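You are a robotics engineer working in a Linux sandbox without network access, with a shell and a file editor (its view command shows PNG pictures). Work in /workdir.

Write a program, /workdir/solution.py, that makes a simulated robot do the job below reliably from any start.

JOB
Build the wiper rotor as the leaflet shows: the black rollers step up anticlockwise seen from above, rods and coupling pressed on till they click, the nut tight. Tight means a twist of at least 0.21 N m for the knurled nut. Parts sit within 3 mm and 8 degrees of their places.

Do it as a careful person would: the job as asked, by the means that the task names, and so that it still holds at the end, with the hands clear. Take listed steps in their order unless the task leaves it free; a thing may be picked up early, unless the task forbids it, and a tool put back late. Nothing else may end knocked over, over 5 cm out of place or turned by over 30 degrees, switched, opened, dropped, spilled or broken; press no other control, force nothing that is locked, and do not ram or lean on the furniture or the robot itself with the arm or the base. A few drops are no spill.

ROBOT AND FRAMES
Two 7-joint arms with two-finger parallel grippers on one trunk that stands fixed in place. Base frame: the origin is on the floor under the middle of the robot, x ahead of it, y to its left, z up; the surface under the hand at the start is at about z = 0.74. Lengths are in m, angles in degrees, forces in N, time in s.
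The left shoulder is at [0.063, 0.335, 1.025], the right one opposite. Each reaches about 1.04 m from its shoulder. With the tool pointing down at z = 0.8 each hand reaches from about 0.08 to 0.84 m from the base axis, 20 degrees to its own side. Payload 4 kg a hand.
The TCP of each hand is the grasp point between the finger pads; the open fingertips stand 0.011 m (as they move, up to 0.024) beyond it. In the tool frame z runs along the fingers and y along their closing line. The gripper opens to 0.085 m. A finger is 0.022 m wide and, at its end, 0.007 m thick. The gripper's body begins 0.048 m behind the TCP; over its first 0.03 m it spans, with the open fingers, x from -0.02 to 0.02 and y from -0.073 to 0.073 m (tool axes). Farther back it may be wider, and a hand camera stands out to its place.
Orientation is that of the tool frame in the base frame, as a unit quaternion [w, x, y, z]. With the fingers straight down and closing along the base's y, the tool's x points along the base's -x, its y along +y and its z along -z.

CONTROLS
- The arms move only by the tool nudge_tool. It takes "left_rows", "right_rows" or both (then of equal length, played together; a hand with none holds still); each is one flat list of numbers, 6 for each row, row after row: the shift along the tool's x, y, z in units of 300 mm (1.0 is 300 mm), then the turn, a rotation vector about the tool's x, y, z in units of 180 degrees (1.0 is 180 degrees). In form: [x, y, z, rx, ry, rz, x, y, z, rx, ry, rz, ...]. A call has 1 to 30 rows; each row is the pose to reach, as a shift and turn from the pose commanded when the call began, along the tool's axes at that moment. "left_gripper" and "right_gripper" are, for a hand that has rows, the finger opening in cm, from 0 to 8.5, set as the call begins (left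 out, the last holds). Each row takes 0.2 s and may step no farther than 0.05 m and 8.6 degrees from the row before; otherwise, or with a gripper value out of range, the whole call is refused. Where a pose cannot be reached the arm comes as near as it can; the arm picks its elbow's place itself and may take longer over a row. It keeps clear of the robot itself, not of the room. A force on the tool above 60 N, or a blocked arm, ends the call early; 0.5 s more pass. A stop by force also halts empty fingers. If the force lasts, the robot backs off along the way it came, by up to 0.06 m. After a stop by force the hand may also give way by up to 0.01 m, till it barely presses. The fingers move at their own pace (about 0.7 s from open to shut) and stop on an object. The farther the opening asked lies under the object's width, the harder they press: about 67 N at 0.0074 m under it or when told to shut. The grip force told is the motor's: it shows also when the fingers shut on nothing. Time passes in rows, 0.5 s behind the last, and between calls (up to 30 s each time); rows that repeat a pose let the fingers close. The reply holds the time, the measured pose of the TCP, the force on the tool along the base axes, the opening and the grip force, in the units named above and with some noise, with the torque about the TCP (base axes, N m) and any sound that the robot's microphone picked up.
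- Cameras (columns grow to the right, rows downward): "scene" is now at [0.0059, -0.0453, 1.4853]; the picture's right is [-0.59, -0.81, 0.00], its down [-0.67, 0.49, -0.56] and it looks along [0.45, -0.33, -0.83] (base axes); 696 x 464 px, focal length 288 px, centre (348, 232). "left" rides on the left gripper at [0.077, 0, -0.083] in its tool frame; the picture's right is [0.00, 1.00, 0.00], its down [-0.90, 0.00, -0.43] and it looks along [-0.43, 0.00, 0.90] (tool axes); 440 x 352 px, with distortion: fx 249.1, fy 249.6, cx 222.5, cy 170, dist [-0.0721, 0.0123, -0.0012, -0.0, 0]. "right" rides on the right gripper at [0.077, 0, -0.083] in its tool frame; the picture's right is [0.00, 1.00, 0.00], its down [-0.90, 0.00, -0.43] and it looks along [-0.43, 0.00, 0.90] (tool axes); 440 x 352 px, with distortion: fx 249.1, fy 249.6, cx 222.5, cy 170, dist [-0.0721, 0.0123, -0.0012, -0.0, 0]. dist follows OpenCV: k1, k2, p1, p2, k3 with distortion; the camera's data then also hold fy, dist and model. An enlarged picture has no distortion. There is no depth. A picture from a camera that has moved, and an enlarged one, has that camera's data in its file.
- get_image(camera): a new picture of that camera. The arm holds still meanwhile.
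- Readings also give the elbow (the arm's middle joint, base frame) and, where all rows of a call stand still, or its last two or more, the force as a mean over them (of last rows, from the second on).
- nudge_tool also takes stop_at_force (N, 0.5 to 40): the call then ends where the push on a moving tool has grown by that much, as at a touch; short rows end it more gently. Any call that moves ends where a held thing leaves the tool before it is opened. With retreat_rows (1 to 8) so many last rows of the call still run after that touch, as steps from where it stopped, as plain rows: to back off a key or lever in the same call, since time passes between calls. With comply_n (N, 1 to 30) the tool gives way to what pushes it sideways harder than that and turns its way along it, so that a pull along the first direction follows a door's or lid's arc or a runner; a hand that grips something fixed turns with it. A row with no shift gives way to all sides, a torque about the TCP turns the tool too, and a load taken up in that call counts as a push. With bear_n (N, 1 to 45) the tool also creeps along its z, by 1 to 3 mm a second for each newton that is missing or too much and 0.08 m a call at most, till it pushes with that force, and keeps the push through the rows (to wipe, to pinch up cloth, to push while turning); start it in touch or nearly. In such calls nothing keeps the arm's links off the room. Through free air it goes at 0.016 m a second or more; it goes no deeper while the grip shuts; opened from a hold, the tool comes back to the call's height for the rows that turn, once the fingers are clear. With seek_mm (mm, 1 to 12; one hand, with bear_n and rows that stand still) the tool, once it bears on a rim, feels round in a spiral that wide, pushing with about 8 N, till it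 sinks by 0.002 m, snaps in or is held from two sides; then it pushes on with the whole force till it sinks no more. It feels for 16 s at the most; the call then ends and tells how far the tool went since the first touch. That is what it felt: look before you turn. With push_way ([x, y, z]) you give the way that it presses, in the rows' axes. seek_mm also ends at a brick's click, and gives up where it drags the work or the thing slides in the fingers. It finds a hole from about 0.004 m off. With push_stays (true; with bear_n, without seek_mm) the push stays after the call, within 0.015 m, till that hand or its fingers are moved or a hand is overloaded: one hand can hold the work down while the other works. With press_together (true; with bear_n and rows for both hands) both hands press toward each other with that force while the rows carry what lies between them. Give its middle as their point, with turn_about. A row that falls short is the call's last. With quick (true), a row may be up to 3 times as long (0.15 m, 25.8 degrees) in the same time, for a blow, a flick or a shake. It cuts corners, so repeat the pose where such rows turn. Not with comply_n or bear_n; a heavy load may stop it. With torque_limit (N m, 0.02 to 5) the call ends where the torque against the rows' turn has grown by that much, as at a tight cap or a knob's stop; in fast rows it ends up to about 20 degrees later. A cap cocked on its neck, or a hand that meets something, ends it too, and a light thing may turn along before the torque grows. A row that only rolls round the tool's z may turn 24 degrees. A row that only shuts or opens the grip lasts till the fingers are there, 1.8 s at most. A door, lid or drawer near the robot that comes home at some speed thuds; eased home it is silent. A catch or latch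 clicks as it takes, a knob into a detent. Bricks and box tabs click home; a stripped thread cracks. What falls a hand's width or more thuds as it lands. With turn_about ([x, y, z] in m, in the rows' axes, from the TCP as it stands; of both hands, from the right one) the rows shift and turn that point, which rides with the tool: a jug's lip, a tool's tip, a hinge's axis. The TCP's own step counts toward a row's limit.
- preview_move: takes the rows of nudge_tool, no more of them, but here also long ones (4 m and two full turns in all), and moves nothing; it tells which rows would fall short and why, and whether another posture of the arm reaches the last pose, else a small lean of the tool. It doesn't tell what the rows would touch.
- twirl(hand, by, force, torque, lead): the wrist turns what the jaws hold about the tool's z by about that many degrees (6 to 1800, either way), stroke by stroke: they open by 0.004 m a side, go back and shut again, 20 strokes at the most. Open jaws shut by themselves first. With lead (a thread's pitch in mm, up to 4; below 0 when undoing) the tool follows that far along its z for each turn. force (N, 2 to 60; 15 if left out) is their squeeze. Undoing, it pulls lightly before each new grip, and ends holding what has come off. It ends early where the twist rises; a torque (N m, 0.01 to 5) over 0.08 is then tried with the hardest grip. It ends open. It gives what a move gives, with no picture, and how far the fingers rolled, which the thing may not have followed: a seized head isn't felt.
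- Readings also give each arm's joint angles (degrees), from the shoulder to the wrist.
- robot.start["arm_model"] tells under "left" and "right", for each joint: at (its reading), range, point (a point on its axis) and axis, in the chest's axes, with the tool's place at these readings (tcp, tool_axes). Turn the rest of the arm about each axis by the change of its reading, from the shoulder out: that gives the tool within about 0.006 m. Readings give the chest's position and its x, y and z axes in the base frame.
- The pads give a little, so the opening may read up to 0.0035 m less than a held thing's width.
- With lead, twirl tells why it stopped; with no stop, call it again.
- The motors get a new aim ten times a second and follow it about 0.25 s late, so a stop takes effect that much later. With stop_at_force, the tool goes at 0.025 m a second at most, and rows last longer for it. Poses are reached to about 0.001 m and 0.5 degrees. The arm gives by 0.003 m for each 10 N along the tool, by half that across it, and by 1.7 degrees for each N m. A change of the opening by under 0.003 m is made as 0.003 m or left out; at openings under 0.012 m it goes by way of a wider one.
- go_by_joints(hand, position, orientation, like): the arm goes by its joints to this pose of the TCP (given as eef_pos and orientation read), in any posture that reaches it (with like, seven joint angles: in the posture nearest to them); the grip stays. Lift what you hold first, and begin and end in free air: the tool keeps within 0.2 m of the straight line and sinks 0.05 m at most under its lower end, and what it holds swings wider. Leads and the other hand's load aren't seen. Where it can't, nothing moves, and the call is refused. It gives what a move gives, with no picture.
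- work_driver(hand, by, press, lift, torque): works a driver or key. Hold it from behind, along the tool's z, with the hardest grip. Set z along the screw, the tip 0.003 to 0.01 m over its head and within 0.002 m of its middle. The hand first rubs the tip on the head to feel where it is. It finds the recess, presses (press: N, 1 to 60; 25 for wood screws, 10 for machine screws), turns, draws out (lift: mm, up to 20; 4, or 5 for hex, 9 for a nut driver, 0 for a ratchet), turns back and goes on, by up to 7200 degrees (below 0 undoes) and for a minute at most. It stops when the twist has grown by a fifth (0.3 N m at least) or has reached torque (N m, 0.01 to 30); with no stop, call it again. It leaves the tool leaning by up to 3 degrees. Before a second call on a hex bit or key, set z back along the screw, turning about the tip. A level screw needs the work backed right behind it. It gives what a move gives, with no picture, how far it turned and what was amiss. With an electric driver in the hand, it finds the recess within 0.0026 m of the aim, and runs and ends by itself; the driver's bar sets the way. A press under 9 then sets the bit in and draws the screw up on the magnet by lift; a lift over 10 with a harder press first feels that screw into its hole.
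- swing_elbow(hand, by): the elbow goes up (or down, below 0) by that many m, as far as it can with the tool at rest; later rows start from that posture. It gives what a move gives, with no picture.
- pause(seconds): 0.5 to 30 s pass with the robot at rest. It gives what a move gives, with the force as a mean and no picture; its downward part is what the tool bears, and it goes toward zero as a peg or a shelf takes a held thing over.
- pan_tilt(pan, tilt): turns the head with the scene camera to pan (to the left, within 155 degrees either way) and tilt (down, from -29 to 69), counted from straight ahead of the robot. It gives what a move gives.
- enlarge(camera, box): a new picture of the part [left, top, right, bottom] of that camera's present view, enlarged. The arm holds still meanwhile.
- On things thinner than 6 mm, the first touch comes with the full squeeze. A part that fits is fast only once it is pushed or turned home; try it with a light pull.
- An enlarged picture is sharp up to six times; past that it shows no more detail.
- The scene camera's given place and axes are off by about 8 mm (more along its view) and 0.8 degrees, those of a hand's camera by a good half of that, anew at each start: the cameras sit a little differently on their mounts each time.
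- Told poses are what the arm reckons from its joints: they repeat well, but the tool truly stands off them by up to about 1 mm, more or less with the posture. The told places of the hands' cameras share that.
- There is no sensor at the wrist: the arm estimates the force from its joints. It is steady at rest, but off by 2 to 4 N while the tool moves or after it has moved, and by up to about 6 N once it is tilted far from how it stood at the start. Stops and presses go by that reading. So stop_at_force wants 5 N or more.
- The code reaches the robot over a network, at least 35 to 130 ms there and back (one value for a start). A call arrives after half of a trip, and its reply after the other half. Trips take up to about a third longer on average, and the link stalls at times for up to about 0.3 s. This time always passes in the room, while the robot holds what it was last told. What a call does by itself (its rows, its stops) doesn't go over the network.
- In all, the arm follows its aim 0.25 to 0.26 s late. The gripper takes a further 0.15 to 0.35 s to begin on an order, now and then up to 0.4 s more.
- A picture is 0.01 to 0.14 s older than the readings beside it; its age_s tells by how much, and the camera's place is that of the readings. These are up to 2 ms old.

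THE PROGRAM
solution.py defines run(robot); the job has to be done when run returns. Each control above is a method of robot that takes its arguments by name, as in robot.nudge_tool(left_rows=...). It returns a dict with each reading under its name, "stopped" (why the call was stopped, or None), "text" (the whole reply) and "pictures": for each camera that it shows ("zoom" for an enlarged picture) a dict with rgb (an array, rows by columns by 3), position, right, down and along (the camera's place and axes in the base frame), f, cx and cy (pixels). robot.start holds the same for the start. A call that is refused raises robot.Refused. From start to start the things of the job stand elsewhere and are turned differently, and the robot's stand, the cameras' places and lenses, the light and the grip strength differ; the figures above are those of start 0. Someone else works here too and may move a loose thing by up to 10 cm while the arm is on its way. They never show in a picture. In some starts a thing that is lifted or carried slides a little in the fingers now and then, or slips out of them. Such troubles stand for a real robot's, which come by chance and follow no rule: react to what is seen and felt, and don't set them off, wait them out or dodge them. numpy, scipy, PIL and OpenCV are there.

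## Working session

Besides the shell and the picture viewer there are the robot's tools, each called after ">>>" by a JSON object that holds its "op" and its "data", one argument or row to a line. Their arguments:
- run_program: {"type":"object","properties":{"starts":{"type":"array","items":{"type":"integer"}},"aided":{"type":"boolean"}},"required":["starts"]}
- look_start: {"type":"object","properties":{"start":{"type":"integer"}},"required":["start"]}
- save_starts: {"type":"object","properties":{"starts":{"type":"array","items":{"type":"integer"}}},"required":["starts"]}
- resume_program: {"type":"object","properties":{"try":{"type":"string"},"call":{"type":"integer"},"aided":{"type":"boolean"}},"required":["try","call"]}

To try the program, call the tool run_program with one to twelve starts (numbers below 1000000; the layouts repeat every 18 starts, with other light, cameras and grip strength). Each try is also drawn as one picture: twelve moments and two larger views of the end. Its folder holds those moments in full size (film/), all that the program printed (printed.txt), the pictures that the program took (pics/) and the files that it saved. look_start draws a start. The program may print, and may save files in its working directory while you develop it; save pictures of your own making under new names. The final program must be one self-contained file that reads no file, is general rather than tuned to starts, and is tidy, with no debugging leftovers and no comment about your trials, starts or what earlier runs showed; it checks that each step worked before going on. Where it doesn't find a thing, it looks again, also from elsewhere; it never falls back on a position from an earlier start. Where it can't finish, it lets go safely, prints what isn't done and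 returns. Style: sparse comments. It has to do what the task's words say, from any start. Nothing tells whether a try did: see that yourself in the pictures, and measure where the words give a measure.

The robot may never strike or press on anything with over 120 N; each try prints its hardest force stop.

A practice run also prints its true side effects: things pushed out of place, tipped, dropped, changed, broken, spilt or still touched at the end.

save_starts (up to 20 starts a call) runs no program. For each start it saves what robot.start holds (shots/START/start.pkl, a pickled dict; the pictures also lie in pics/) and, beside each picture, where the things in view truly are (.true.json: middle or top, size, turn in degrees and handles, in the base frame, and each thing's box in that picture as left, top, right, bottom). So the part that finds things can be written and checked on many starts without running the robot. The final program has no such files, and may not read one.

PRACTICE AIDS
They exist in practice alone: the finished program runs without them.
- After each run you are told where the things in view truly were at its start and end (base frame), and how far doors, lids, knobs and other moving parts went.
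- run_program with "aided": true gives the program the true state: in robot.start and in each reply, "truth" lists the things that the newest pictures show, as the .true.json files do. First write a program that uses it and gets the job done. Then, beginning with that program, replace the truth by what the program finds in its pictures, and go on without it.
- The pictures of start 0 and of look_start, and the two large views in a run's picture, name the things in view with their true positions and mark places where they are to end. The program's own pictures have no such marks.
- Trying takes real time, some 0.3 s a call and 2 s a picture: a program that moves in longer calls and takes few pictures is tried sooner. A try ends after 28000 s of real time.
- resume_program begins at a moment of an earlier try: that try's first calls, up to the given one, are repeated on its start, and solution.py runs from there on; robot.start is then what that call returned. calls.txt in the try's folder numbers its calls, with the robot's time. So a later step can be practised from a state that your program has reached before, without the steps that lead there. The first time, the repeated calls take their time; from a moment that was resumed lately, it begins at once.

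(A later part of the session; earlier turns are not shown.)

```bash
cd /workdir && cat src/e_plan.py; sed -n 1,330p src/f_job.py
```

```text
# ---------------------------------------------------------------- planning

TILTS = (0, -6, 6, -12, 12, -18, 18, -25, 25, -32, 32)
LEANS = range(-60, 46, 5)       # the tilts for turning a fallen part
YAWS = range(0, 360, 10)
GAP = 14.0                      # how much wider than a part the fingers come down
CORNERS = np.array([(i, j, k) for i in (0, 1) for j in (0, 1) for k in (0, 1)])


def extent(R, boxes):
    """How far the boxes reach from the TCP towards -x, -y and -z."""
    return -(boxes[:, CORNERS, [0, 1, 2]].reshape(-1, 3) @ R.T).min(0)


def lowest(tool, boxes, cloud, margin):
    """The least height of the TCP over this spot at which the boxes clear the cloud."""
    near = cloud[np.linalg.norm(cloud[:, :2] - tool.p[:2], axis=1) < 140 + 300 * norm(tool.R[:2, 2])]
    q, d = tool.local(near)[:, None], 1e-9 - tool.R[2]
    a, b = (boxes[:, 0] - margin - q) / d, (boxes[:, 1] + margin - q) / d
    enter, leave = np.minimum(a, b).max(-1), np.maximum(a, b).min(-1)
    return tool.p[2] + leave[enter < leave].max(initial=-1000)


def strain(tool, spare):
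    """A cost for awkward postures; infinite unless the arm reaches them with that much to spare."""
    span, bend, roll, swivel = posture(tool)
    if min(span - 246, 730 - span, 2 * (bend - 11), 2 * (115.5 - bend), 168 - abs(roll), 88 - swivel) < spare:
        return np.inf
    x, y, _ = tool((0, 0, -WRIST_TO_TCP))
    cramped = max(0, y - 200) / 20 + max(0, 230 - x) / 8    # by the left arm and the trunk
    return max(0, span - 695, 290 - span) / 12 + max(0, bend - 100, 25 - bend) / 10 + 0.4 * (roll / 120) ** 4 + cramped


def within_reach(tool, spare=0):
    """The same TCP, with the tool leant as far as the arm needs; spare keeps the wrist from straightening out."""
    for _ in range(80):
        span, bend, _, swivel = posture(tool)
        way = 1 if span > 727 or bend > 114 else -1 if span < 249 or bend < 12 + spare or swivel > 87 - 2 * spare else 0
        if not way:
            break
        tool = Pose(tool.p, turn(way * heading(bearing(tool.p - SHOULDERS['right']) - 90)) @ tool.R)
    return tool


def outward(p):
    """The yaw at which the wrist's roll is in the middle of its range."""
    return bearing(p - SHOULDERS['right']) + 180


def sweep(start, goal):
    """Poses from start to goal; the wrist rolls the way that keeps it within its range."""
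    yaws = [bearing(pose.R[:, 1]) - 90 for pose in (start, goal)]
    leans = [tool_axes(yaw).T @ pose.R for yaw, pose in zip(yaws, (start, goal))]
    rolls = [wrap(yaw - outward(pose.p)) for yaw, pose in zip(yaws, (start, goal))]
    change = turn_of(leans[0].T @ leans[1])
    poses = []
    for t in np.linspace(0, 1, 2 + int(max(norm(goal.p - start.p) / 15, abs(rolls[1] - rolls[0]) / 5, norm(change) / 4))):
        p = start.p + t * (goal.p - start.p)
        poses.append(Pose(p, tool_axes(outward(p) + rolls[0] + t * (rolls[1] - rolls[0])) @ leans[0] @ turn(t * change)))
    return poses


def taut(heights):
    """The lowest arch that lies on or above all the heights."""
    out = np.array(heights, float)
    for i in range(len(out)):
        for j in range(i + 2, len(out)):
            out[i:j + 1] = np.maximum(out[i:j + 1], np.linspace(heights[i], heights[j], j - i + 1))
    return out


def route(start, goal, boxes, cloud, wall, floor):
    """Poses from over the start to over the goal that pass above everything."""
    poses = sweep(start, goal)
    heights = np.linspace(max(floor, start.p[2]), max(floor, goal.p[2]), len(poses))
    spares = [0] + [9] * (len(poses) - 2) + [0]
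    for _ in range(5):
        poses = [within_reach(Pose((*pose.p[:2], z), pose.R), spare) for pose, z, spare in zip(poses, heights, spares)]
        poses = [pose.shifted((0, max(0, wall + extent(pose.R, boxes)[1] - pose.p[1]), 0)) for pose in poses]
        needed = np.array([max(lowest(pose, boxes, cloud, 18), BENCH + 50 + extent(pose.R, boxes)[2]) for pose in poses])
        if (needed < heights + 1).all():
            return poses
        heights = taut(np.maximum(heights, needed))
    raise Trouble('there is no clear way for the hand')


def longest_leg(hand, poses, boxes, cloud, wall, floor):
    """The index of a pose far along the route that one even turn of the joints reaches clear of everything."""
    def clear(pose):
        _, side, under = extent(pose.R, boxes)
        return pose.p[1] - side > wall - 5 and pose.p[2] > max(floor - 10, BENCH + 41 + under, lowest(pose, boxes, cloud, 9))

    last = len(poses) - 1
    while last:
        angles = hand.chain.solve(poses[last])
        if abs(angles[0] - hand.joints[0]) < 75 and all(map(clear, hand.chain.swing(hand.joints, angles)[1:-1])):
            break
        last = last * 2 // 3
    return last


def grasp_pose(kind, foot, yaw, tilt, pinch=None):
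    """The tool as it grips a part that stands at foot."""
    R, slope = tool_axes(yaw, tilt), abs(np.sin(np.radians(tilt)))
    aside = np.clip(tilt / 2.5, -8, 8) * (kind.height < 15 and not pinch)
    touch = foot + UP * ((pinch or kind.pinch) + (11 - abs(aside)) * slope)
    return Pose(touch - R @ (aside, 0, tip_reach(kind.width)), R)


def fallen_grasp(part, yaw, tilt):
    kind = part.kind
    half = (kind.width if part.rest == 90 else kind.height) / 2
    middle = part.pose(100 * UP) if kind is ROD else part.middle
    return grasp_pose(kind, middle - half * UP, yaw, tilt, max(0.5, half - 10))


def open_boxes(width, gap=GAP):
    """The room that the gripper takes as it opens or shuts round a part that wide."""
    return np.concatenate([gripper_boxes(width + gap), gripper_boxes(width)[7:9]])


def any_grips(part):
    """Every way to take hold of a part, as (cost, tool pose, gap, its pose once the pads have squared it)."""
    kind, axis, floor = part.kind, part.pose.R[:, 2], part.points[:, 2].min() + 0.5
    if abs(axis[2]) > 0.98:
        ways = [(part.middle + (kind.height / 2 - 4) * UP, yaw, 0) for yaw in range(0, 360, 6)]
    else:
        sides = (0, 180) if kind is ROD or part.askew else (0, 90, 180, 270)
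        ways = [(part.middle + along * axis, bearing(axis) + side + skew, skew) for side in sides
                for along in (range(-56, 57, 14) if kind is ROD else [0]) for skew in (0, -10, 10, -20, 20)]
    grips = []
    for spot, yaw, skew in ways:
        pose = upright(spot, skew) * part.pose.shifted(-spot)
        width = kind.width_at(Pose(R=tool_axes(yaw).T) * pose)
        for tilt, aside in product(range(-45, 46, 5), (0, -7, 7)):
            R = tool_axes(yaw, tilt)
            depth = min(5 if width == kind.width else 10, (spot[2] - floor - 11 * abs(R[2, 0]) - aside * R[2, 0]) / -R[2, 2])
            if depth > 1:
                cost = abs(tilt) / 15 + abs(aside) / 7 + abs(skew) / 5 + norm((spot - part.middle)[:2]) / 40
                grips.append((cost, Pose(spot - R @ (aside, 0, tip_reach(width) - depth), R), 9 + abs(skew) / 2, pose))
    return sorted(grips, key=price)


def landings(kind, grip, rest):
    """The ways to let go of a part held at grip so that it settles in that rest, as (cost, tool pose over the origin)."""
    half, across = (kind.width / 2, kind.height / 2) if rest == 90 else (kind.height / 2, kind.width / 2)
    out = []
    for tilt in LEANS:
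        R = tool_axes(0, tilt)
        part = Part(kind, Pose(R=R) * grip)
        height = max(-part.pose(kind.hull)[:, 2].min(), extent(R, open_boxes(kind.width_at(grip)))[2] + 0.5)
        off, fall = abs(part.pose.lean - rest), height + part.middle[2] - half
        if off <= max(2.6, np.degrees(np.arctan2(across, half)) - 22) and fall < 10:
            out.append((off / 12 + fall / 4 + abs(tilt) / 15, Pose(height * UP - part.middle * (1, 1, 0), R)))
    return sorted(out, key=price)


def distance(points, cloud):
    """How far each point is from the cloud, seen from above."""
    return cKDTree(cloud[:, :2]).query(points[:, :2])[0]

# ---------------------------------------------------------------- the job

HOVER = 22.0
DRAG = 30.0
TIGHT = 0.21
TRIM_SPREAD = vec(3, 3, 5, 0.5, 0.5, 0.5)
SCANS = [[(320, -170), (470, -170), (620, -170)],
         [(600, 30), (450, 30), (300, 30), (300, -330), (450, -330), (600, -330)]]


class Seat:
    """A place on the rotor: where the part's foot ends, and the height at which it first engages."""

    def __init__(self, name, kind, foot, entry):
        self.name, self.kind, self.foot, self.entry = name, kind, foot, entry
        self.rise = entry - foot[2]


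def seats():
    """All the seats, in the leaflet's order; the sockets are counted anticlockwise."""
    rod_top = ROD_FOOT + ROD.height
    out = [Seat(f'guide rod {name}', ROD, s + ROD_FOOT * UP, SOCKET_TOP) for name, s in zip('ABC', SOCKETS)]
    out += [Seat(f'thrust ring on rod {name}', RING, s + SOCKET_TOP * UP, rod_top) for name, s in zip('ABC', SOCKETS)]
    stacks = [SOCKET_TOP + RING.height] * 3
    for layer in range(3):
        for k, (name, s) in enumerate(zip('ABC', SOCKETS)):
            kind = BLACK if k == layer else WHITE
            out.append(Seat(f'{kind.label} in layer {layer + 1} of rod {name}', kind, s + stacks[k] * UP, rod_top))
            stacks[k] += kind.height
    height = SHOULDER
    for kind in (SPIDER, DISH, NUT):
        out.append(Seat(kind.label, kind, height * UP, SHAFT_TOP))
        height += kind.height
    return out + [Seat(COUPLING.label, COUPLING, COUPLING_FOOT * UP, SHAFT_TOP)]


class Strokes:
    """Turns the nut clockwise in strokes; between them the fingers go back open."""

    def __init__(self, job, seat):
        self.job, self.hand, self.seat = job, job.hand, seat
        self.tilt, self.first, self.length = job.plan_strokes(seat)
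        self.foot, self.turned = job.rotor(seat.foot), 0.0

    def pose(self, push=0.0):
        height = max(0.0, RUN_DOWN - self.job.wound) * THREAD_PITCH / 360
        return grasp_pose(NUT, self.foot + (height - push) * UP, self.first - self.turned, self.tilt)

    def follow(self, rows, **options):
        if self.hand.play(rows, onward=True, **options):
            raise Trouble('a stroke on the nut was cut short')

    def release(self):
        for _ in range(2):
            if self.hand.opening < NUT.width + 6:
                self.follow([self.pose()] * 3, grip=NUT.width + 10)

    def take(self):
        self.release()
        self.foot, self.turned = self.job.rotor(self.seat.foot), 0.0
        self.follow(eased(sweep(self.hand.aim, self.pose())))
        self.hand.grip(0)
        if abs(self.hand.opening - NUT.width) > 4:
            self.hand.grip(NUT.width + 10)
            raise Trouble('the fingers did not close on the nut')

    def turn(self, by, push):
        """Turns on, aiming push mm too low so as to bear down; returns the twist that is felt."""
        if not 0 < self.turned <= self.length - by + 0.1:
            self.take()
        rows, count = [], int(np.ceil(by / 8))
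        for _ in range(count):
            self.turned += by / count
            self.job.wound += by / count
            rows.append(self.pose(push))
        self.follow(rows)
        return self.hand.torque[2]


class Job:
    def __init__(self, robot):
        self.robot = robot
        self.hand, self.spare = Hand(robot, 'right'), Hand(robot, 'left')
        self.rotor = self.rack = self.leaflet = None
        self.held = None      # its pose is in the tool's frame
        self.parts, self.fitted = [], []
        self.done = 0
        self.slot = None      # where the last rod stood
        self.lost = None      # the spot over which a part last slipped out
        self.upset = False    # whether anything may have fallen over
        self.missed = []      # tool poses that the arm did not reach
        self.bumps = []       # where the fingertips came down on something unknown
        self.wound = 0.0      # how far the nut has been turned

    # -- what is where

    def built(self, without=None):
        return sum((seat.kind.shape.at(*seat.foot) for seat in self.fitted if seat is not without), DISC + BOSSES + SHAFT)

    def screens(self, without=None):
        out = [(self.built(without), self.rotor)] if self.rotor else []
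        out += [(RACK, self.rack)] if self.rack else []
        return out + ([(self.held.kind.shape, self.hand.tool * self.held.pose)] if self.held else [])

    def cloud(self, without=None):
        out = [np.zeros((0, 3))] + self.bumps + [part.points for part in self.parts if part is not without]
        if self.rotor:
            out.append(self.rotor(self.built().tops()))
        if self.rack:
            out += [self.rack(RACK.tops()), self.rack(LOGGER), self.leaflet(LEAFLET)]
        return np.vstack(out)

    def wall(self):
        return self.rack.p[1] + WALL if self.rack else -480.0

    def boxes(self, opening=0):
        boxes = gripper_boxes(max(opening, self.hand.opening))
        if self.held:
            points = self.held.pose(self.held.kind.hull)
            boxes = np.concatenate([boxes, [(points.min(0), points.max(0))]])
        return boxes

    def left_over(self, kind):
        return kind.count - sum(seat.kind is kind for seat in self.fitted) - bool(self.held and self.held.kind is kind)

    # -- getting about

    def above_shaft(self, tool):
        least = BENCH + SHAFT_TOP + 14 + extent(tool.R, gripper_boxes(self.hand.opening))[2]
        return tool.shifted(UP * max(0.0, least - tool.p[2]))

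    def travel(self, goal, grip=None, high=False):
        """Up, over everything and down; if high, the whole way lies above the shaft, wherever the rotor may be now."""
        hand = self.hand
        room = self.boxes(grip or 0), self.cloud(), self.wall(), self.above_shaft(goal).p[2] if high else 0
        first, *poses = route(hand.tool, goal, *room)
        stopped = None
        if norm(first.p - hand.tool.p) > 3 or abs((grip or hand.opening) - hand.opening) > 3:
            stopped = hand.go(first, 0.8, grip=grip)
        while poses and not stopped:
            last = longest_leg(hand, poses, *room)
            try:
                stopped = hand.jump(poses[last])
            except self.robot.Refused:
                last = min(last, 5)
                stopped = hand.play(eased([hand.tool] + poses[:last + 1], 0.8))
                hand.raise_elbow(self.wall())
            del poses[:last + 1]
        if not stopped and (norm(goal.p - hand.tool.p) > 6 or norm(turn_of(goal.R.T @ hand.tool.R)) > 2):
            stopped = hand.go(goal, 0.8)
        if stopped:
            raise Trouble('the move was cut short')
        if norm(hand.tool.p - goal.p) > 8 or norm(turn_of(goal.R.T @ hand.tool.R)) > 8:
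            self.missed.append(goal)
            raise Trouble('the hand fell short of its goal')

    def carry(self, goal):
        """Keeps the held part low over the mat until it is near the rotor."""
        away = (self.hand.tool.p - self.rotor.p) * (1, 1, 0)
        height = 50 + extent(goal.R, self.boxes())[2]
        low = Pose(self.rotor.p + away * min(1, 215 / norm(away)) + height * UP, goal.R)
        cost, short = self.crowding(low, self.boxes(), self.cloud(), 0)
        if cost < np.inf and not short and self.hand.tool.p[2] < low.p[2] + 20:
            self.travel(low)
        self.travel(goal, high=True)

    def lift(self, height):
        self.hand.go(within_reach(self.hand.tool.shifted(height * UP)), 0.5)

    def crowding(self, tool, boxes, cloud, rise, spare=3):
        """The cost of a tool pose that is reached from rise above, and how far short of it the hand has to stop."""
        cost = strain(tool, spare) + strain(tool.shifted(rise * UP), spare)
        if cost == np.inf or tool.p[1] - extent(tool.R, boxes)[1] < self.wall() + spare - 3:
            return np.inf, 0.0
        cost += sum(8 for pose in self.missed if norm(pose.p - tool.p) < 120 and norm(pose.R - tool.R) < 0.6)
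        short, roomy = (max(0.0, lowest(tool, boxes, cloud, margin) - tool.p[2]) for margin in (3, 9))
        return cost + short / 25 + min(roomy - short, 25) / 10, short

    def viewpoint(self, target, distance, roll, tilt):
        """A tool pose above the shaft's height from which the camera looks at target, or None."""
        R = tool_axes(outward(target) + roll, tilt)
        tool = within_reach(self.above_shaft(Pose(target - distance * R @ MOUNT.R[:, 2] - R @ MOUNT.p, R)))
        cost, short = self.crowding(tool, self.boxes(), self.cloud(), 0)
        return tool if cost < 7 and not short else None

    # -- looking round

    def survey(self, spots):
        views = []
        for x, y in spots:
            self.travel(within_reach(Pose((x, y, BENCH + 380), tool_axes(180, -8))), None if self.held else 85)
            views += [self.hand.snap(box) for box in ([0, 0, 250, 200], [190, 0, 440, 200])]
        return views

    def find_rotor(self, views):
        support, pose = max((sight_rotor(view, self.built()) for view in views), key=lambda f: f[0])
        if support > 0.5:
            self.rotor = upright(pose.p, self.rotor.yaw + wrap(pose.yaw - self.rotor.yaw, 120)) if self.rotor else pose
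        return support > 0.5

    def find_rack(self, views):
        score, pose = max((sight_rack(view) for view in views), key=lambda f: f[0])
        if score > 0.55:
            self.rack, self.leaflet = pose, sight_leaflet(views, pose)
        return score > 0.55

    def measure_rotor(self, play, turns, least=0.5):
        """The rotor's pose as seen from where the hand is, or None; play is how far the camera may be off."""
        built, screens = self.built(), self.screens()[1:]
        view = self.hand.look(self.rotor(DISC.tops()), 8 + 3 * play)
        for yaws in turns:
            poses = [self.rotor * upright((0, 0, 0), yaw) for yaw in yaws]
            pose = view.search(built, poses, level_grid(5 + 2 * play, 0.8), 0.8, screens)
            pose = fit([view], built, pose, (3, 3, play, 0, 0, 2), screens=screens)
            if view.support(built, pose, screens) > least and view.support(marks(built), pose, screens) > 0.4:
                return view, pose
        return None

    def see_rotor(self, play=1.0):
        sighting = self.measure_rotor(play, ([0], range(-30, 31, 2)))
        if sighting:
            return sighting
        if not self.find_rotor([self.hand.snap([0, 0, *FRAME])]) and not any(self.find_rotor(self.survey(s)) for s in SCANS):
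            raise GiveUp('the rotor cannot be found')
        raise Trouble('the rotor is not where it was')

    def take_stock(self, views):
        """Lists the loose parts that stand on the mat; returns whether all were seen."""
        kinds = [kind for kind in LOOSE if self.left_over(kind)]
        sightings = [(part, view) for view in views for part in sight_parts(view, kinds) if self.on_mat(part)]
        self.parts = [part for part in self.parts if part.kind is ROD and not part.rest]
        for part in sorted(distinct(sightings, self.screens()), key=lambda p: -p.merit):
            if self.upset or self.missing(part.kind, 0) > 0:
                self.parts.append(part)
        return not any(self.missing(kind) > 0 for kind in kinds)

    def on_mat(self, part):
        return self.leaflet.local(part.middle)[:2].min() < 0

    def missing(self, kind, merit=0.57):
        return self.left_over(kind) - sum(part.kind is kind and part.merit > merit for part in self.parts)

    def look_round(self):
        """Finds the rotor and the loose parts anew; what may have fallen is looked at closely."""
        known, views = [part for part in self.parts if not part.rest], []
        for spots in SCANS:
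            views += self.survey(spots)
            self.find_rotor(views)
            if self.take_stock(views) and not self.upset:
                return
        seen, self.parts = self.parts, []
        for part in seen:
            stayed = any(old.kind is part.kind and norm(old.middle - part.middle) < 8 for old in known)
            if part.merit > 0.57 and (stayed or not self.upset) or part.kind is SPIDER:
                self.parts.append(part)
        if self.missing(ROD) > 0 and self.sighted(ROD, upright(self.slot), self.screens()):
            self.enter(Part(ROD, upright(self.slot)))
        for kind in [ROD] + LOOSE:
            if self.missing(kind) > 0 and kind.body:
                self.search(kind, views, [part for part in seen if part.kind is kind and part not in self.parts])

    def enter(self, part):
        if part and all(norm(part.middle - other.middle) > 12 for other in self.parts):
            self.parts.append(part)

    def guesses(self, kind, views, standing):
        """Whatever looks like a missing part of this kind, the likeliest first."""
        def doubt(part):
            at = self.rack.local(part.middle)
            return 0.4 * ((at < WORK_AREA[0]) | (at > WORK_AREA[1])).any() + 0.5 * (abs(at[1] - TAPE) < 12 and part.kind.colour is YELLOW)

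        screens = self.screens() + [part.screen for part in self.parts]
        found = distinct([(p, view) for view in views for p in sight_fallen(view, kind, screens) if self.on_mat(p)], screens)
        if kind is not ROD:
            found += [p for view in views for p in blotches(view, kind, screens) if self.on_mat(p) and not doubt(p)]
        elif self.lost is not None:
            found.append(Part(ROD, upright(self.lost), 0.6))
        return sorted(found + standing, key=lambda part: doubt(part) - part.merit)

    def search(self, kind, views, standing):
        tried = []
        for guess in self.guesses(kind, views, standing):
            if self.missing(kind) > 0 and len(tried) < 8 and all(norm(guess.middle - p) > 20 for p in tried):
                part = self.examine(guess)
                tried.append((part or guess).middle)
                self.enter(part)
        for part in standing:
            if self.missing(kind, 0) > 0 and not (kind.keyed and self.upset):
                self.enter(part)

    def examine(self, part):
        """The part as it rests, from close looks from several sides; None if it isn't there."""
        screens, views, rolls = self.screens() + [p.screen for p in self.parts if p is not part], [], []
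        for roll in (0, -70, 70, -35, 35, -110, 110, -145, 145):
            places = [self.viewpoint(part.middle, 250, roll, tilt) for tilt in (10, -5, -25)]
            places = [place for place in places if place and not screened(screens, part.middle[None], place(MOUNT.p))[0]]
            if places and len(views) < 3 and all(abs(roll - other) > 60 for other in rolls):
                self.travel(places[0], high=True)
                views.append(self.hand.look(part.points, 25))
                rolls.append(roll)
        found = identify(views, part, screens) if views else None
        return found and Part(part.kind, found.pose)

    def sighted(self, kind, pose, screens, rise=0):
        """Whether such a part stands at pose, or up to rise higher; it is looked for from several sides if need be."""
        shape = kind.shape if kind in (ROD, COUPLING) else Shape(kind.shape.rims[:2], cores=kind.shape.walls + kind.shape.cores)
        tops = pose(circle(0, 0, kind.height + rise + 1, kind.width / 2, 12)[0])
        places = [self.hand.tool] * (norm((self.hand.tool.p - pose.p)[:2]) < 70)
        places += [self.viewpoint(tops.mean(0), 230, roll, -5) for roll in (0, -50, -100, 50, 100, -140)]
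        for place in [p for p in places if p and screened(screens, tops, p(MOUNT.p)).mean() < 0.45][:3]:
            if place is not self.hand.tool:
                self.travel(place, high=True)
            view = self.hand.look(tops, 16 + rise)
            near = view.search(shape, [pose], np.arange(rise + 1)[:, None] * UP, 1, screens)
            found = fit([view], shape, near, (0.7, 0.7, 3, 0, 0, 0), screens=screens)
            if view.support(shape, found, screens) > 0.55 and abs(found.p[2] - near.p[2]) < 6 and has_colour(view, kind, found):
                return True
        return False

    def calibrate(self):
        """Finds how the camera sits on its mount from pictures of the rotor's disc."""
        sightings = []
        for roll, tilt in ((-100, -20), (-50, 8), (0, -28), (50, 8), (100, -20), (20, -10), (-30, -15), (-70, 0), (-130, 0)):
            goal = self.viewpoint(self.rotor.p + 12 * UP, 320, roll, tilt)
            if goal and len(sightings) < 5:
                self.travel(goal, high=True)
                sightings.append(self.see_rotor(6))
        if len(sightings) < 2:
            raise GiveUp('the rotor is out of reach')
```

```bash
cd /workdir && sed -n 330,640p src/f_job.py
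```

```text
            raise GiveUp('the rotor is out of reach')
        views, poses = zip(*sightings)

        def misfit(x):
            gaps = [view.told.varied(x[:6])(view.eye.local(pose.p)) - x[6:] for view, pose in zip(views, poses)]
            return np.r_[2 * np.ravel(gaps), x[:6] / TRIM_SPREAD, x[8] - BENCH]

        x = least_squares(misfit, np.r_[np.zeros(6), self.rotor.p]).x
        rotor, trim = fit(views, self.built(), upright(x[6:], poses[0].yaw), (5, 5, 1, 0, 0, 3),
                          trim=x[:6], trim_spread=TRIM_SPREAD)
        if min(view.support(self.built(), rotor) for view in views) < 0.6:
            self.rotor = poses[-1]
            raise Trouble('the pictures of the rotor do not agree')
        self.rotor, self.hand.trim = rotor, trim

    def prepare(self):
        self.spare.go(Pose((400, 400, BENCH + 380), tool_axes(30)))
        home = Pose((430, -170, BENCH + 380), tool_axes(190, -8))
        try:
            self.hand.jump(home)
        except self.robot.Refused:
            self.travel(home, high=True)
        views = []
        for spots in SCANS:
            views += self.survey(spots)
            if self.find_rotor(views) and self.find_rack(views):
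                break
        else:
            raise GiveUp('the rotor or the rod rack cannot be found')
        self.parts = [Part(ROD, upright(self.rack(slot))) for slot in RACK_SLOTS]
        first = self.rotor
        self.insist('calibrating the camera', self.calibrate)
        for view in views:
            view.eye = view.told.varied(self.hand.trim)
        self.find_rack(views)
        self.parts = [Part(ROD, upright(self.rack(slot))) for slot in RACK_SLOTS]
        self.slot = self.parts[0].pose.p
        if norm(self.rotor.p - first.p) > 20 or not self.take_stock(views):
            self.look_round()

    # -- choosing grips

    def seated(self, seat, yaw, grip, rise=0.0):
        return self.rotor * upright(seat.foot + rise * UP, yaw) * grip.inverse()

    def placing(self, grip, seat, cloud, spare=3):
        """For a part held at grip: the cost of the best way onto its seat, its yaw there and how far it slides."""
        kind = seat.kind
        boxes, built = gripper_boxes(kind.width + 10), self.built()
        rise = seat.rise + HOVER
        heights = (seat.rise + 2, rise + kind.height / 2, rise + kind.height, kind.height + 2)
        watched = np.vstack([circle(*(seat.foot + z * UP), 9, 4)[0] for z in heights])
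        options = [(np.inf, 0, 0.0)]
        for yaw in range(0, 360, 120 if kind is SPIDER else 10 if spare else 5):
            tool = self.seated(seat, yaw, grip)
            cost, short = self.crowding(tool, boxes, cloud, rise, spare)
            if cost < np.inf and tool.lean > 137 and short <= kind.slide * (1 if spare else 1.1):
                eye = self.rotor.local(tool(MOUNT.p)) + rise * UP
                cost += 10 * built.hides(watched, eye).mean()
                if kind is ROD:
                    cost += 0.6 * (1 - np.cos(np.radians(bearing(eye - seat.foot) - bearing(seat.foot))))
                options.append((cost, yaw, short))
        return min(options)

    def plan_strokes(self, seat):
        """The tilt, first yaw and length of the strokes that turn the nut."""
        foot, boxes, cloud = self.rotor(seat.foot), gripper_boxes(NUT.width + 10), self.cloud()
        yaws, options = outward(foot) + np.arange(150, -151, -10), [(np.inf, 0, 0, 0)]
        for tilt in TILTS[:9]:
            costs = [self.crowding(grasp_pose(NUT, foot, yaw, tilt), boxes, cloud, 35) for yaw in yaws]
            costs = [np.inf if short else cost for cost, short in costs]
            options += [(max(costs[i:i + n + 1]) + abs(tilt) / 6 + 36 / n, tilt, yaws[i], 10 * n)
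                        for n in (4, 6, 8, 10, 12) for i in range(len(yaws) - n)]
        if min(options)[0] == np.inf:
            raise GiveUp('there is no room to turn the nut')
        return min(options)[1:]

    def choose_grasp(self, part, seat):
        """The cost and tool pose of the grip that best suits both the part's place and its seat."""
        kind, cloud, built = part.kind, self.cloud(without=part), self.built()
        boxes, top = open_boxes(kind.width), self.rotor.local(part.pose.p + kind.height * UP)[None]
        best = (np.inf, None)
        for tilt in TILTS:
            onward = None
            for yaw in YAWS if abs(tilt) / 12 < best[0] else ():
                tool = grasp_pose(kind, part.pose.p, yaw, tilt)
                cost, short = self.crowding(tool, boxes, cloud, 55)
                cost += abs(tilt) / 12 + 0.1 * (tilt > 0)
                if short > 0 or cost >= best[0]:
                    continue
                cost += 3 * built.hides(top, self.rotor.local(tool(MOUNT.p) + 45 * UP))[0]
                if onward is None or kind is SPIDER:
                    onward = self.placing(tool.inverse() * part.pose, seat, cloud)[0]
                best = min(best, (cost + onward, tool), key=price)
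        return best

    def choose_turn(self, part, seat):
        """For a fallen part: the cost and tool pose of a grip that lets it be turned a quarter, and its pose."""
        kind, cloud, options = part.kind, self.cloud(without=part), [(np.inf, None, None)]
        for way in [part] if kind.keyed else [part, part.reversed()]:
            for yaw in bearing(way.pose.R[:, 2]) + vec(0, 180) if part.rest == 90 else range(0, 360, 20):
                for tilt in LEANS:
                    tool = fallen_grasp(way, yaw, tilt)
                    cost, short = self.crowding(tool, open_boxes(kind.width), cloud, 55)
                    if cost == np.inf or short:
                        continue
                    grip, onward = tool.inverse() * way.pose, np.inf
                    if kind is not ROD:
                        onward = min([c for c, _ in landings(kind, grip, part.rest - 90)], default=np.inf)
                    elif tilt < -45 and grip.R[0, 2] < 0:
                        onward = min(self.placing(grip, seat, cloud)[0], 10 if self.choose_slot(grip) else np.inf)
                    options.append((cost + abs(tilt) / 15 + onward, tool, way.pose))
        return min(options, key=price)

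    def choose_shift(self, part):
        """The tool pose, gap and part's pose of the best grip that gets at the part, if narrowly; or None."""
        cloud, best = self.cloud(without=part), (np.inf, None)
        for first, tool, gap, pose in any_grips(part):
            if first < best[0]:
                boxes = open_boxes(part.kind.width_at(tool.inverse() * pose), gap) + [[1.5], [-1.5]]
                cost, short = self.crowding(tool, boxes, cloud, 55)
                best = min(best, (np.inf if short else first + cost, (tool, gap, pose)), key=price)
        return best[1]

    def choose_drag(self, part):
        """The tool poses between which the shut fingertips, set on the part's top, draw it into the open; or None."""
        points, cloud, best = part.points, self.cloud(without=part), (np.inf, None)
        top = points[points[:, 2] > points[:, 2].max() - 1].mean(0)
        beside = cloud[cloud[:, 2] > points[:, 2].min() + 4]
        boxes = gripper_boxes(0) + [[2], [-2]]

        def room(way):
            path = part.middle + np.linspace(5, DRAG, 6)[:, None] * way
            return np.minimum(distance(path, beside), path[:, 1] - self.wall() + 10).mean()

        way = max(map(heading, YAWS), key=room)
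        for ahead, side, tilt, yaw in product((0, 0.3 * part.kind.width), (0, -20, 20), range(-45, 46, 15), YAWS):
            R, cost = tool_axes(yaw, tilt) @ turn([side, 0, 0]), ahead + abs(side) / 10 + abs(tilt) / 30
            start = Pose(top + ahead * way - R @ (11 * np.sign(tilt), 7 * np.sign(side), tip_reach(0)), R)
            path = start, start.shifted(DRAG * way)
            for tool in path:
                more, short = self.crowding(tool, boxes, cloud, 30, spare=0) if cost < best[0] else (0, 0)
                cost += np.inf if short else more
            best = min(best, (cost, path), key=price)
        return best[1]

    def choose_landing(self, rest):
        """The tool pose that leaves the held part on a free spot in that rest, handy for the next grip; or None."""
        kind, grip, cloud = self.held.kind, self.held.pose, self.cloud()
        boxes, spots = open_boxes(kind.width_at(grip)), self.rack(SPOTS)
        room = distance(spots, cloud) - kind.width / 2
        costs = np.linalg.norm(spots - self.hand.tool.p, axis=1) / 200 + np.maximum(0, 60 - room) / 20
        best = (np.inf, None)
        for first, landing in landings(kind, grip, rest)[:3]:
            for i in np.argsort(costs):
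                for yaw in range(0, 360, 20) if room[i] > 20 and first + costs[i] < best[0] else ():
                    tool = upright(spots[i], yaw) * landing
                    part = Part(kind, tool * grip)
                    cost, short = self.crowding(tool, boxes, cloud, 55)
                    cost += first + costs[i]
                    if short or cost >= best[0] or distance(part.points, cloud).min() < 20:
                        continue
                    if rest:
                        way = bearing(part.pose.R[:, 2])
                        grips = [(way, -55)] + [(way + 180, 30)] * (kind is not ROD)
                        onward = [self.crowding(fallen_grasp(part, *g), boxes, cloud, 55) for g in grips]
                        cost += min([c for c, short in onward if not short], default=20)
                    best = min(best, (cost, tool), key=price)
        return best[1]

    def choose_press(self, seat):
        """The tool pose, as upright as may be, with the shut fingertips on top of the fitted part."""
        top, cloud, options = self.rotor(seat.foot + seat.kind.height * UP), self.cloud(), []
        for tilt, yaw in product(TILTS, YAWS):
            R = tool_axes(yaw, tilt)
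            tool = Pose(top - R @ (11 * np.sign(tilt) * (seat.kind is COUPLING), 0, tip_reach(0)), R)
            cost, short = self.crowding(tool.shifted(10 * UP), gripper_boxes(0), cloud, 10, spare=0)
            options.append((cost + short + abs(tilt) / 6 + norm(R - self.hand.tool.R), tool))
        return min(options, key=price)[1]

    def choose_slot(self, grip):
        """The tool pose that stands a rod held at grip back in the rack, or None."""
        tools, cloud = [upright(self.slot, yaw) * grip.inverse() for yaw in YAWS], self.cloud()
        costs = [self.crowding(tool, open_boxes(ROD.width), cloud, 55) for tool in tools]
        costs = [np.inf if short or grip.lean < 137 else cost for cost, short in costs]
        return tools[np.argmin(costs)] if min(costs) < np.inf else None

    # -- picking

    def fetch(self, seat):
        """Picks up a part for the seat; one that has fallen over or is hemmed in is seen to first."""
        looked = False
        for _ in range(10):
            parts = sorted((p for p in self.parts if p.kind is seat.kind), key=lambda p: norm(p.pose.p - self.rotor.p))
            best = (np.inf,)
            for part in parts:
                if part.standing and best[0] > 6:
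                    best = min(best, (*self.choose_grasp(part, seat), part), key=price)
            if best[0] < np.inf:
                return self.pick(best[2], best[1])
            if not any(self.make_room(part) if part.standing else self.turn_over(part, seat) for part in parts):
                if looked:
                    break
                self.look_round()
                looked = True
            if self.held:
                return
        raise Trouble(f'no {seat.kind.label} is to be had')

    def review(self, part):
        """Takes a close look at a listed part; returns its new entry, or None if it isn't there."""
        found = self.examine(part)
        self.parts.remove(part)
        self.parts += [found] * bool(found)
        return found

    def turn_over(self, fallen, seat):
        """Turns a fallen part a quarter towards standing; a rod stays in the hand. Returns whether that got anywhere."""
        part = self.review(fallen)
        if not part or part.standing:
            return bool(part)
        cost, tool, pose = self.choose_turn(part, seat)
        if cost == np.inf or part.askew:
            return self.make_room(part)
        part.pose = pose
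        self.pick(part, tool)
        if part.kind is not ROD:
            self.put_down((part.rest - 90, part.rest))
        return True

    def make_room(self, part):
        """Moves the part, or else a neighbour that hems it in, to a freer spot; returns whether any could be moved."""
        def apart(other):
            return -1 if other is part else distance(other.points, part.points).min()

        for other in sorted((p for p in self.parts if apart(p) < 60 and (p.kind is not ROD or p.rest)), key=apart):
            other = other if other is part or other.standing else self.review(other)
            grip = other and self.choose_shift(other)
            if grip:
                tool, gap, other.pose = grip
                self.pick(other, tool, gap)
                self.put_down((90,) if other.kind is ROD else (0, 90, 180))
                return True
        return (part.kind is not ROD or part.rest) and self.drag(part)

    def drag(self, part):
        """Draws a part that cannot be gripped out from where it is; returns whether there is a way to."""
        hand, path = self.hand, self.choose_drag(part)
        if not path:
            return False
        start, end = path
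        hand.grip(0)
        self.travel(start.shifted(30 * UP))
        hand.go(start.shifted(-9 * UP), stop_at_force=6)
        press = (max(hand.tool.p[2], start.p[2]) - 4 - start.p[2]) * UP
        hand.play(eased([hand.tool, start.shifted(press), end.shifted(press)], 0.15))
        self.lift(40)
        part.pose, self.upset, self.bumps = part.pose.shifted(0.7 * (end.p - start.p)), True, []
        self.review(part)
        return True

    def pick(self, part, tool, gap=GAP):
        """Takes the part with the tool at about that pose, and lifts it."""
        hand, kind = self.hand, part.kind
        width = kind.width_at(tool.inverse() * part.pose)
        depth = part.points[:, 2].max() - tool((0, 0, tip_reach(width)))[2]
        self.travel(tool.shifted(UP * (depth + 25)), grip=width + gap)
        if part.standing:
            tool = tool.shifted(self.pinpoint(part))
            hand.go(tool.shifted(UP * (depth + 5)))
        hand.go(tool, stop_at_force=9)
        if hand.tool.p[2] < tool.p[2] + 2.5:
            hand.grip(0)
        else:
            self.bumps += [hand.tool((0, side * (hand.opening / 2 + 4), tip_reach(hand.opening) - 3)) for side in (-1, 1)]
        self.parts.remove(part)
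        if not width - 4.5 < hand.opening < width + 2.5:
            hand.grip(width + gap)
            self.lift(50)
            self.parts += [part] * (kind is ROD and part.standing)
            self.upset = True
            self.look_round()
            raise Trouble(f'the fingers did not get hold of the {kind.label}')
        hand.heard, self.bumps, grip = '', [], hand.tool.inverse() * part.pose
        self.held = Part(kind, grip.shifted((0, -grip(kind.height / 2 * UP)[1], 0)), merit=part.standing)
        self.lift(45 if kind is ROD else 25)
        self.confirm_hold()

    def pinpoint(self, part):
        """Measures a standing part from close above; returns how far off it was thought to be."""
        kind, shape, before = part.kind, part.kind.shape, part.pose
        screens, tops = self.screens(), before(shape.tops())
        view = self.hand.look(np.vstack([tops, tops - min(60, kind.height) * UP]), 16)
        pose = view.search(shape, [upright(before.p, before.yaw)], level_grid(10, 0.7), 0.7, screens)
        pose = fit([view], shape, pose, (2, 2, 0.7, 0, 0, 4), screens=screens)
        if view.support(shape, pose, screens) < (0.58 if has_colour(view, kind, pose) else 0.8):
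            self.parts.remove(part)
            self.look_round()
            raise Trouble(f'the {kind.label} is not where it was')
        part.pose = pose if kind is SPIDER else upright(pose.p, self.hand.tool.yaw + 180)
        if kind is ROD:
            self.slot = pose.p
        return pose.p - before.p

    def put_down(self, rests=(0, 90, 180)):
        """Leaves the held part on a free spot, in the first of the rests that the grip allows."""
        hand, kind = self.hand, self.held.kind
        for rest in rests:
            racked = kind is ROD and rest == 0
            tool = self.choose_slot(self.held.pose) if racked else self.choose_landing(rest)
            if tool:
```

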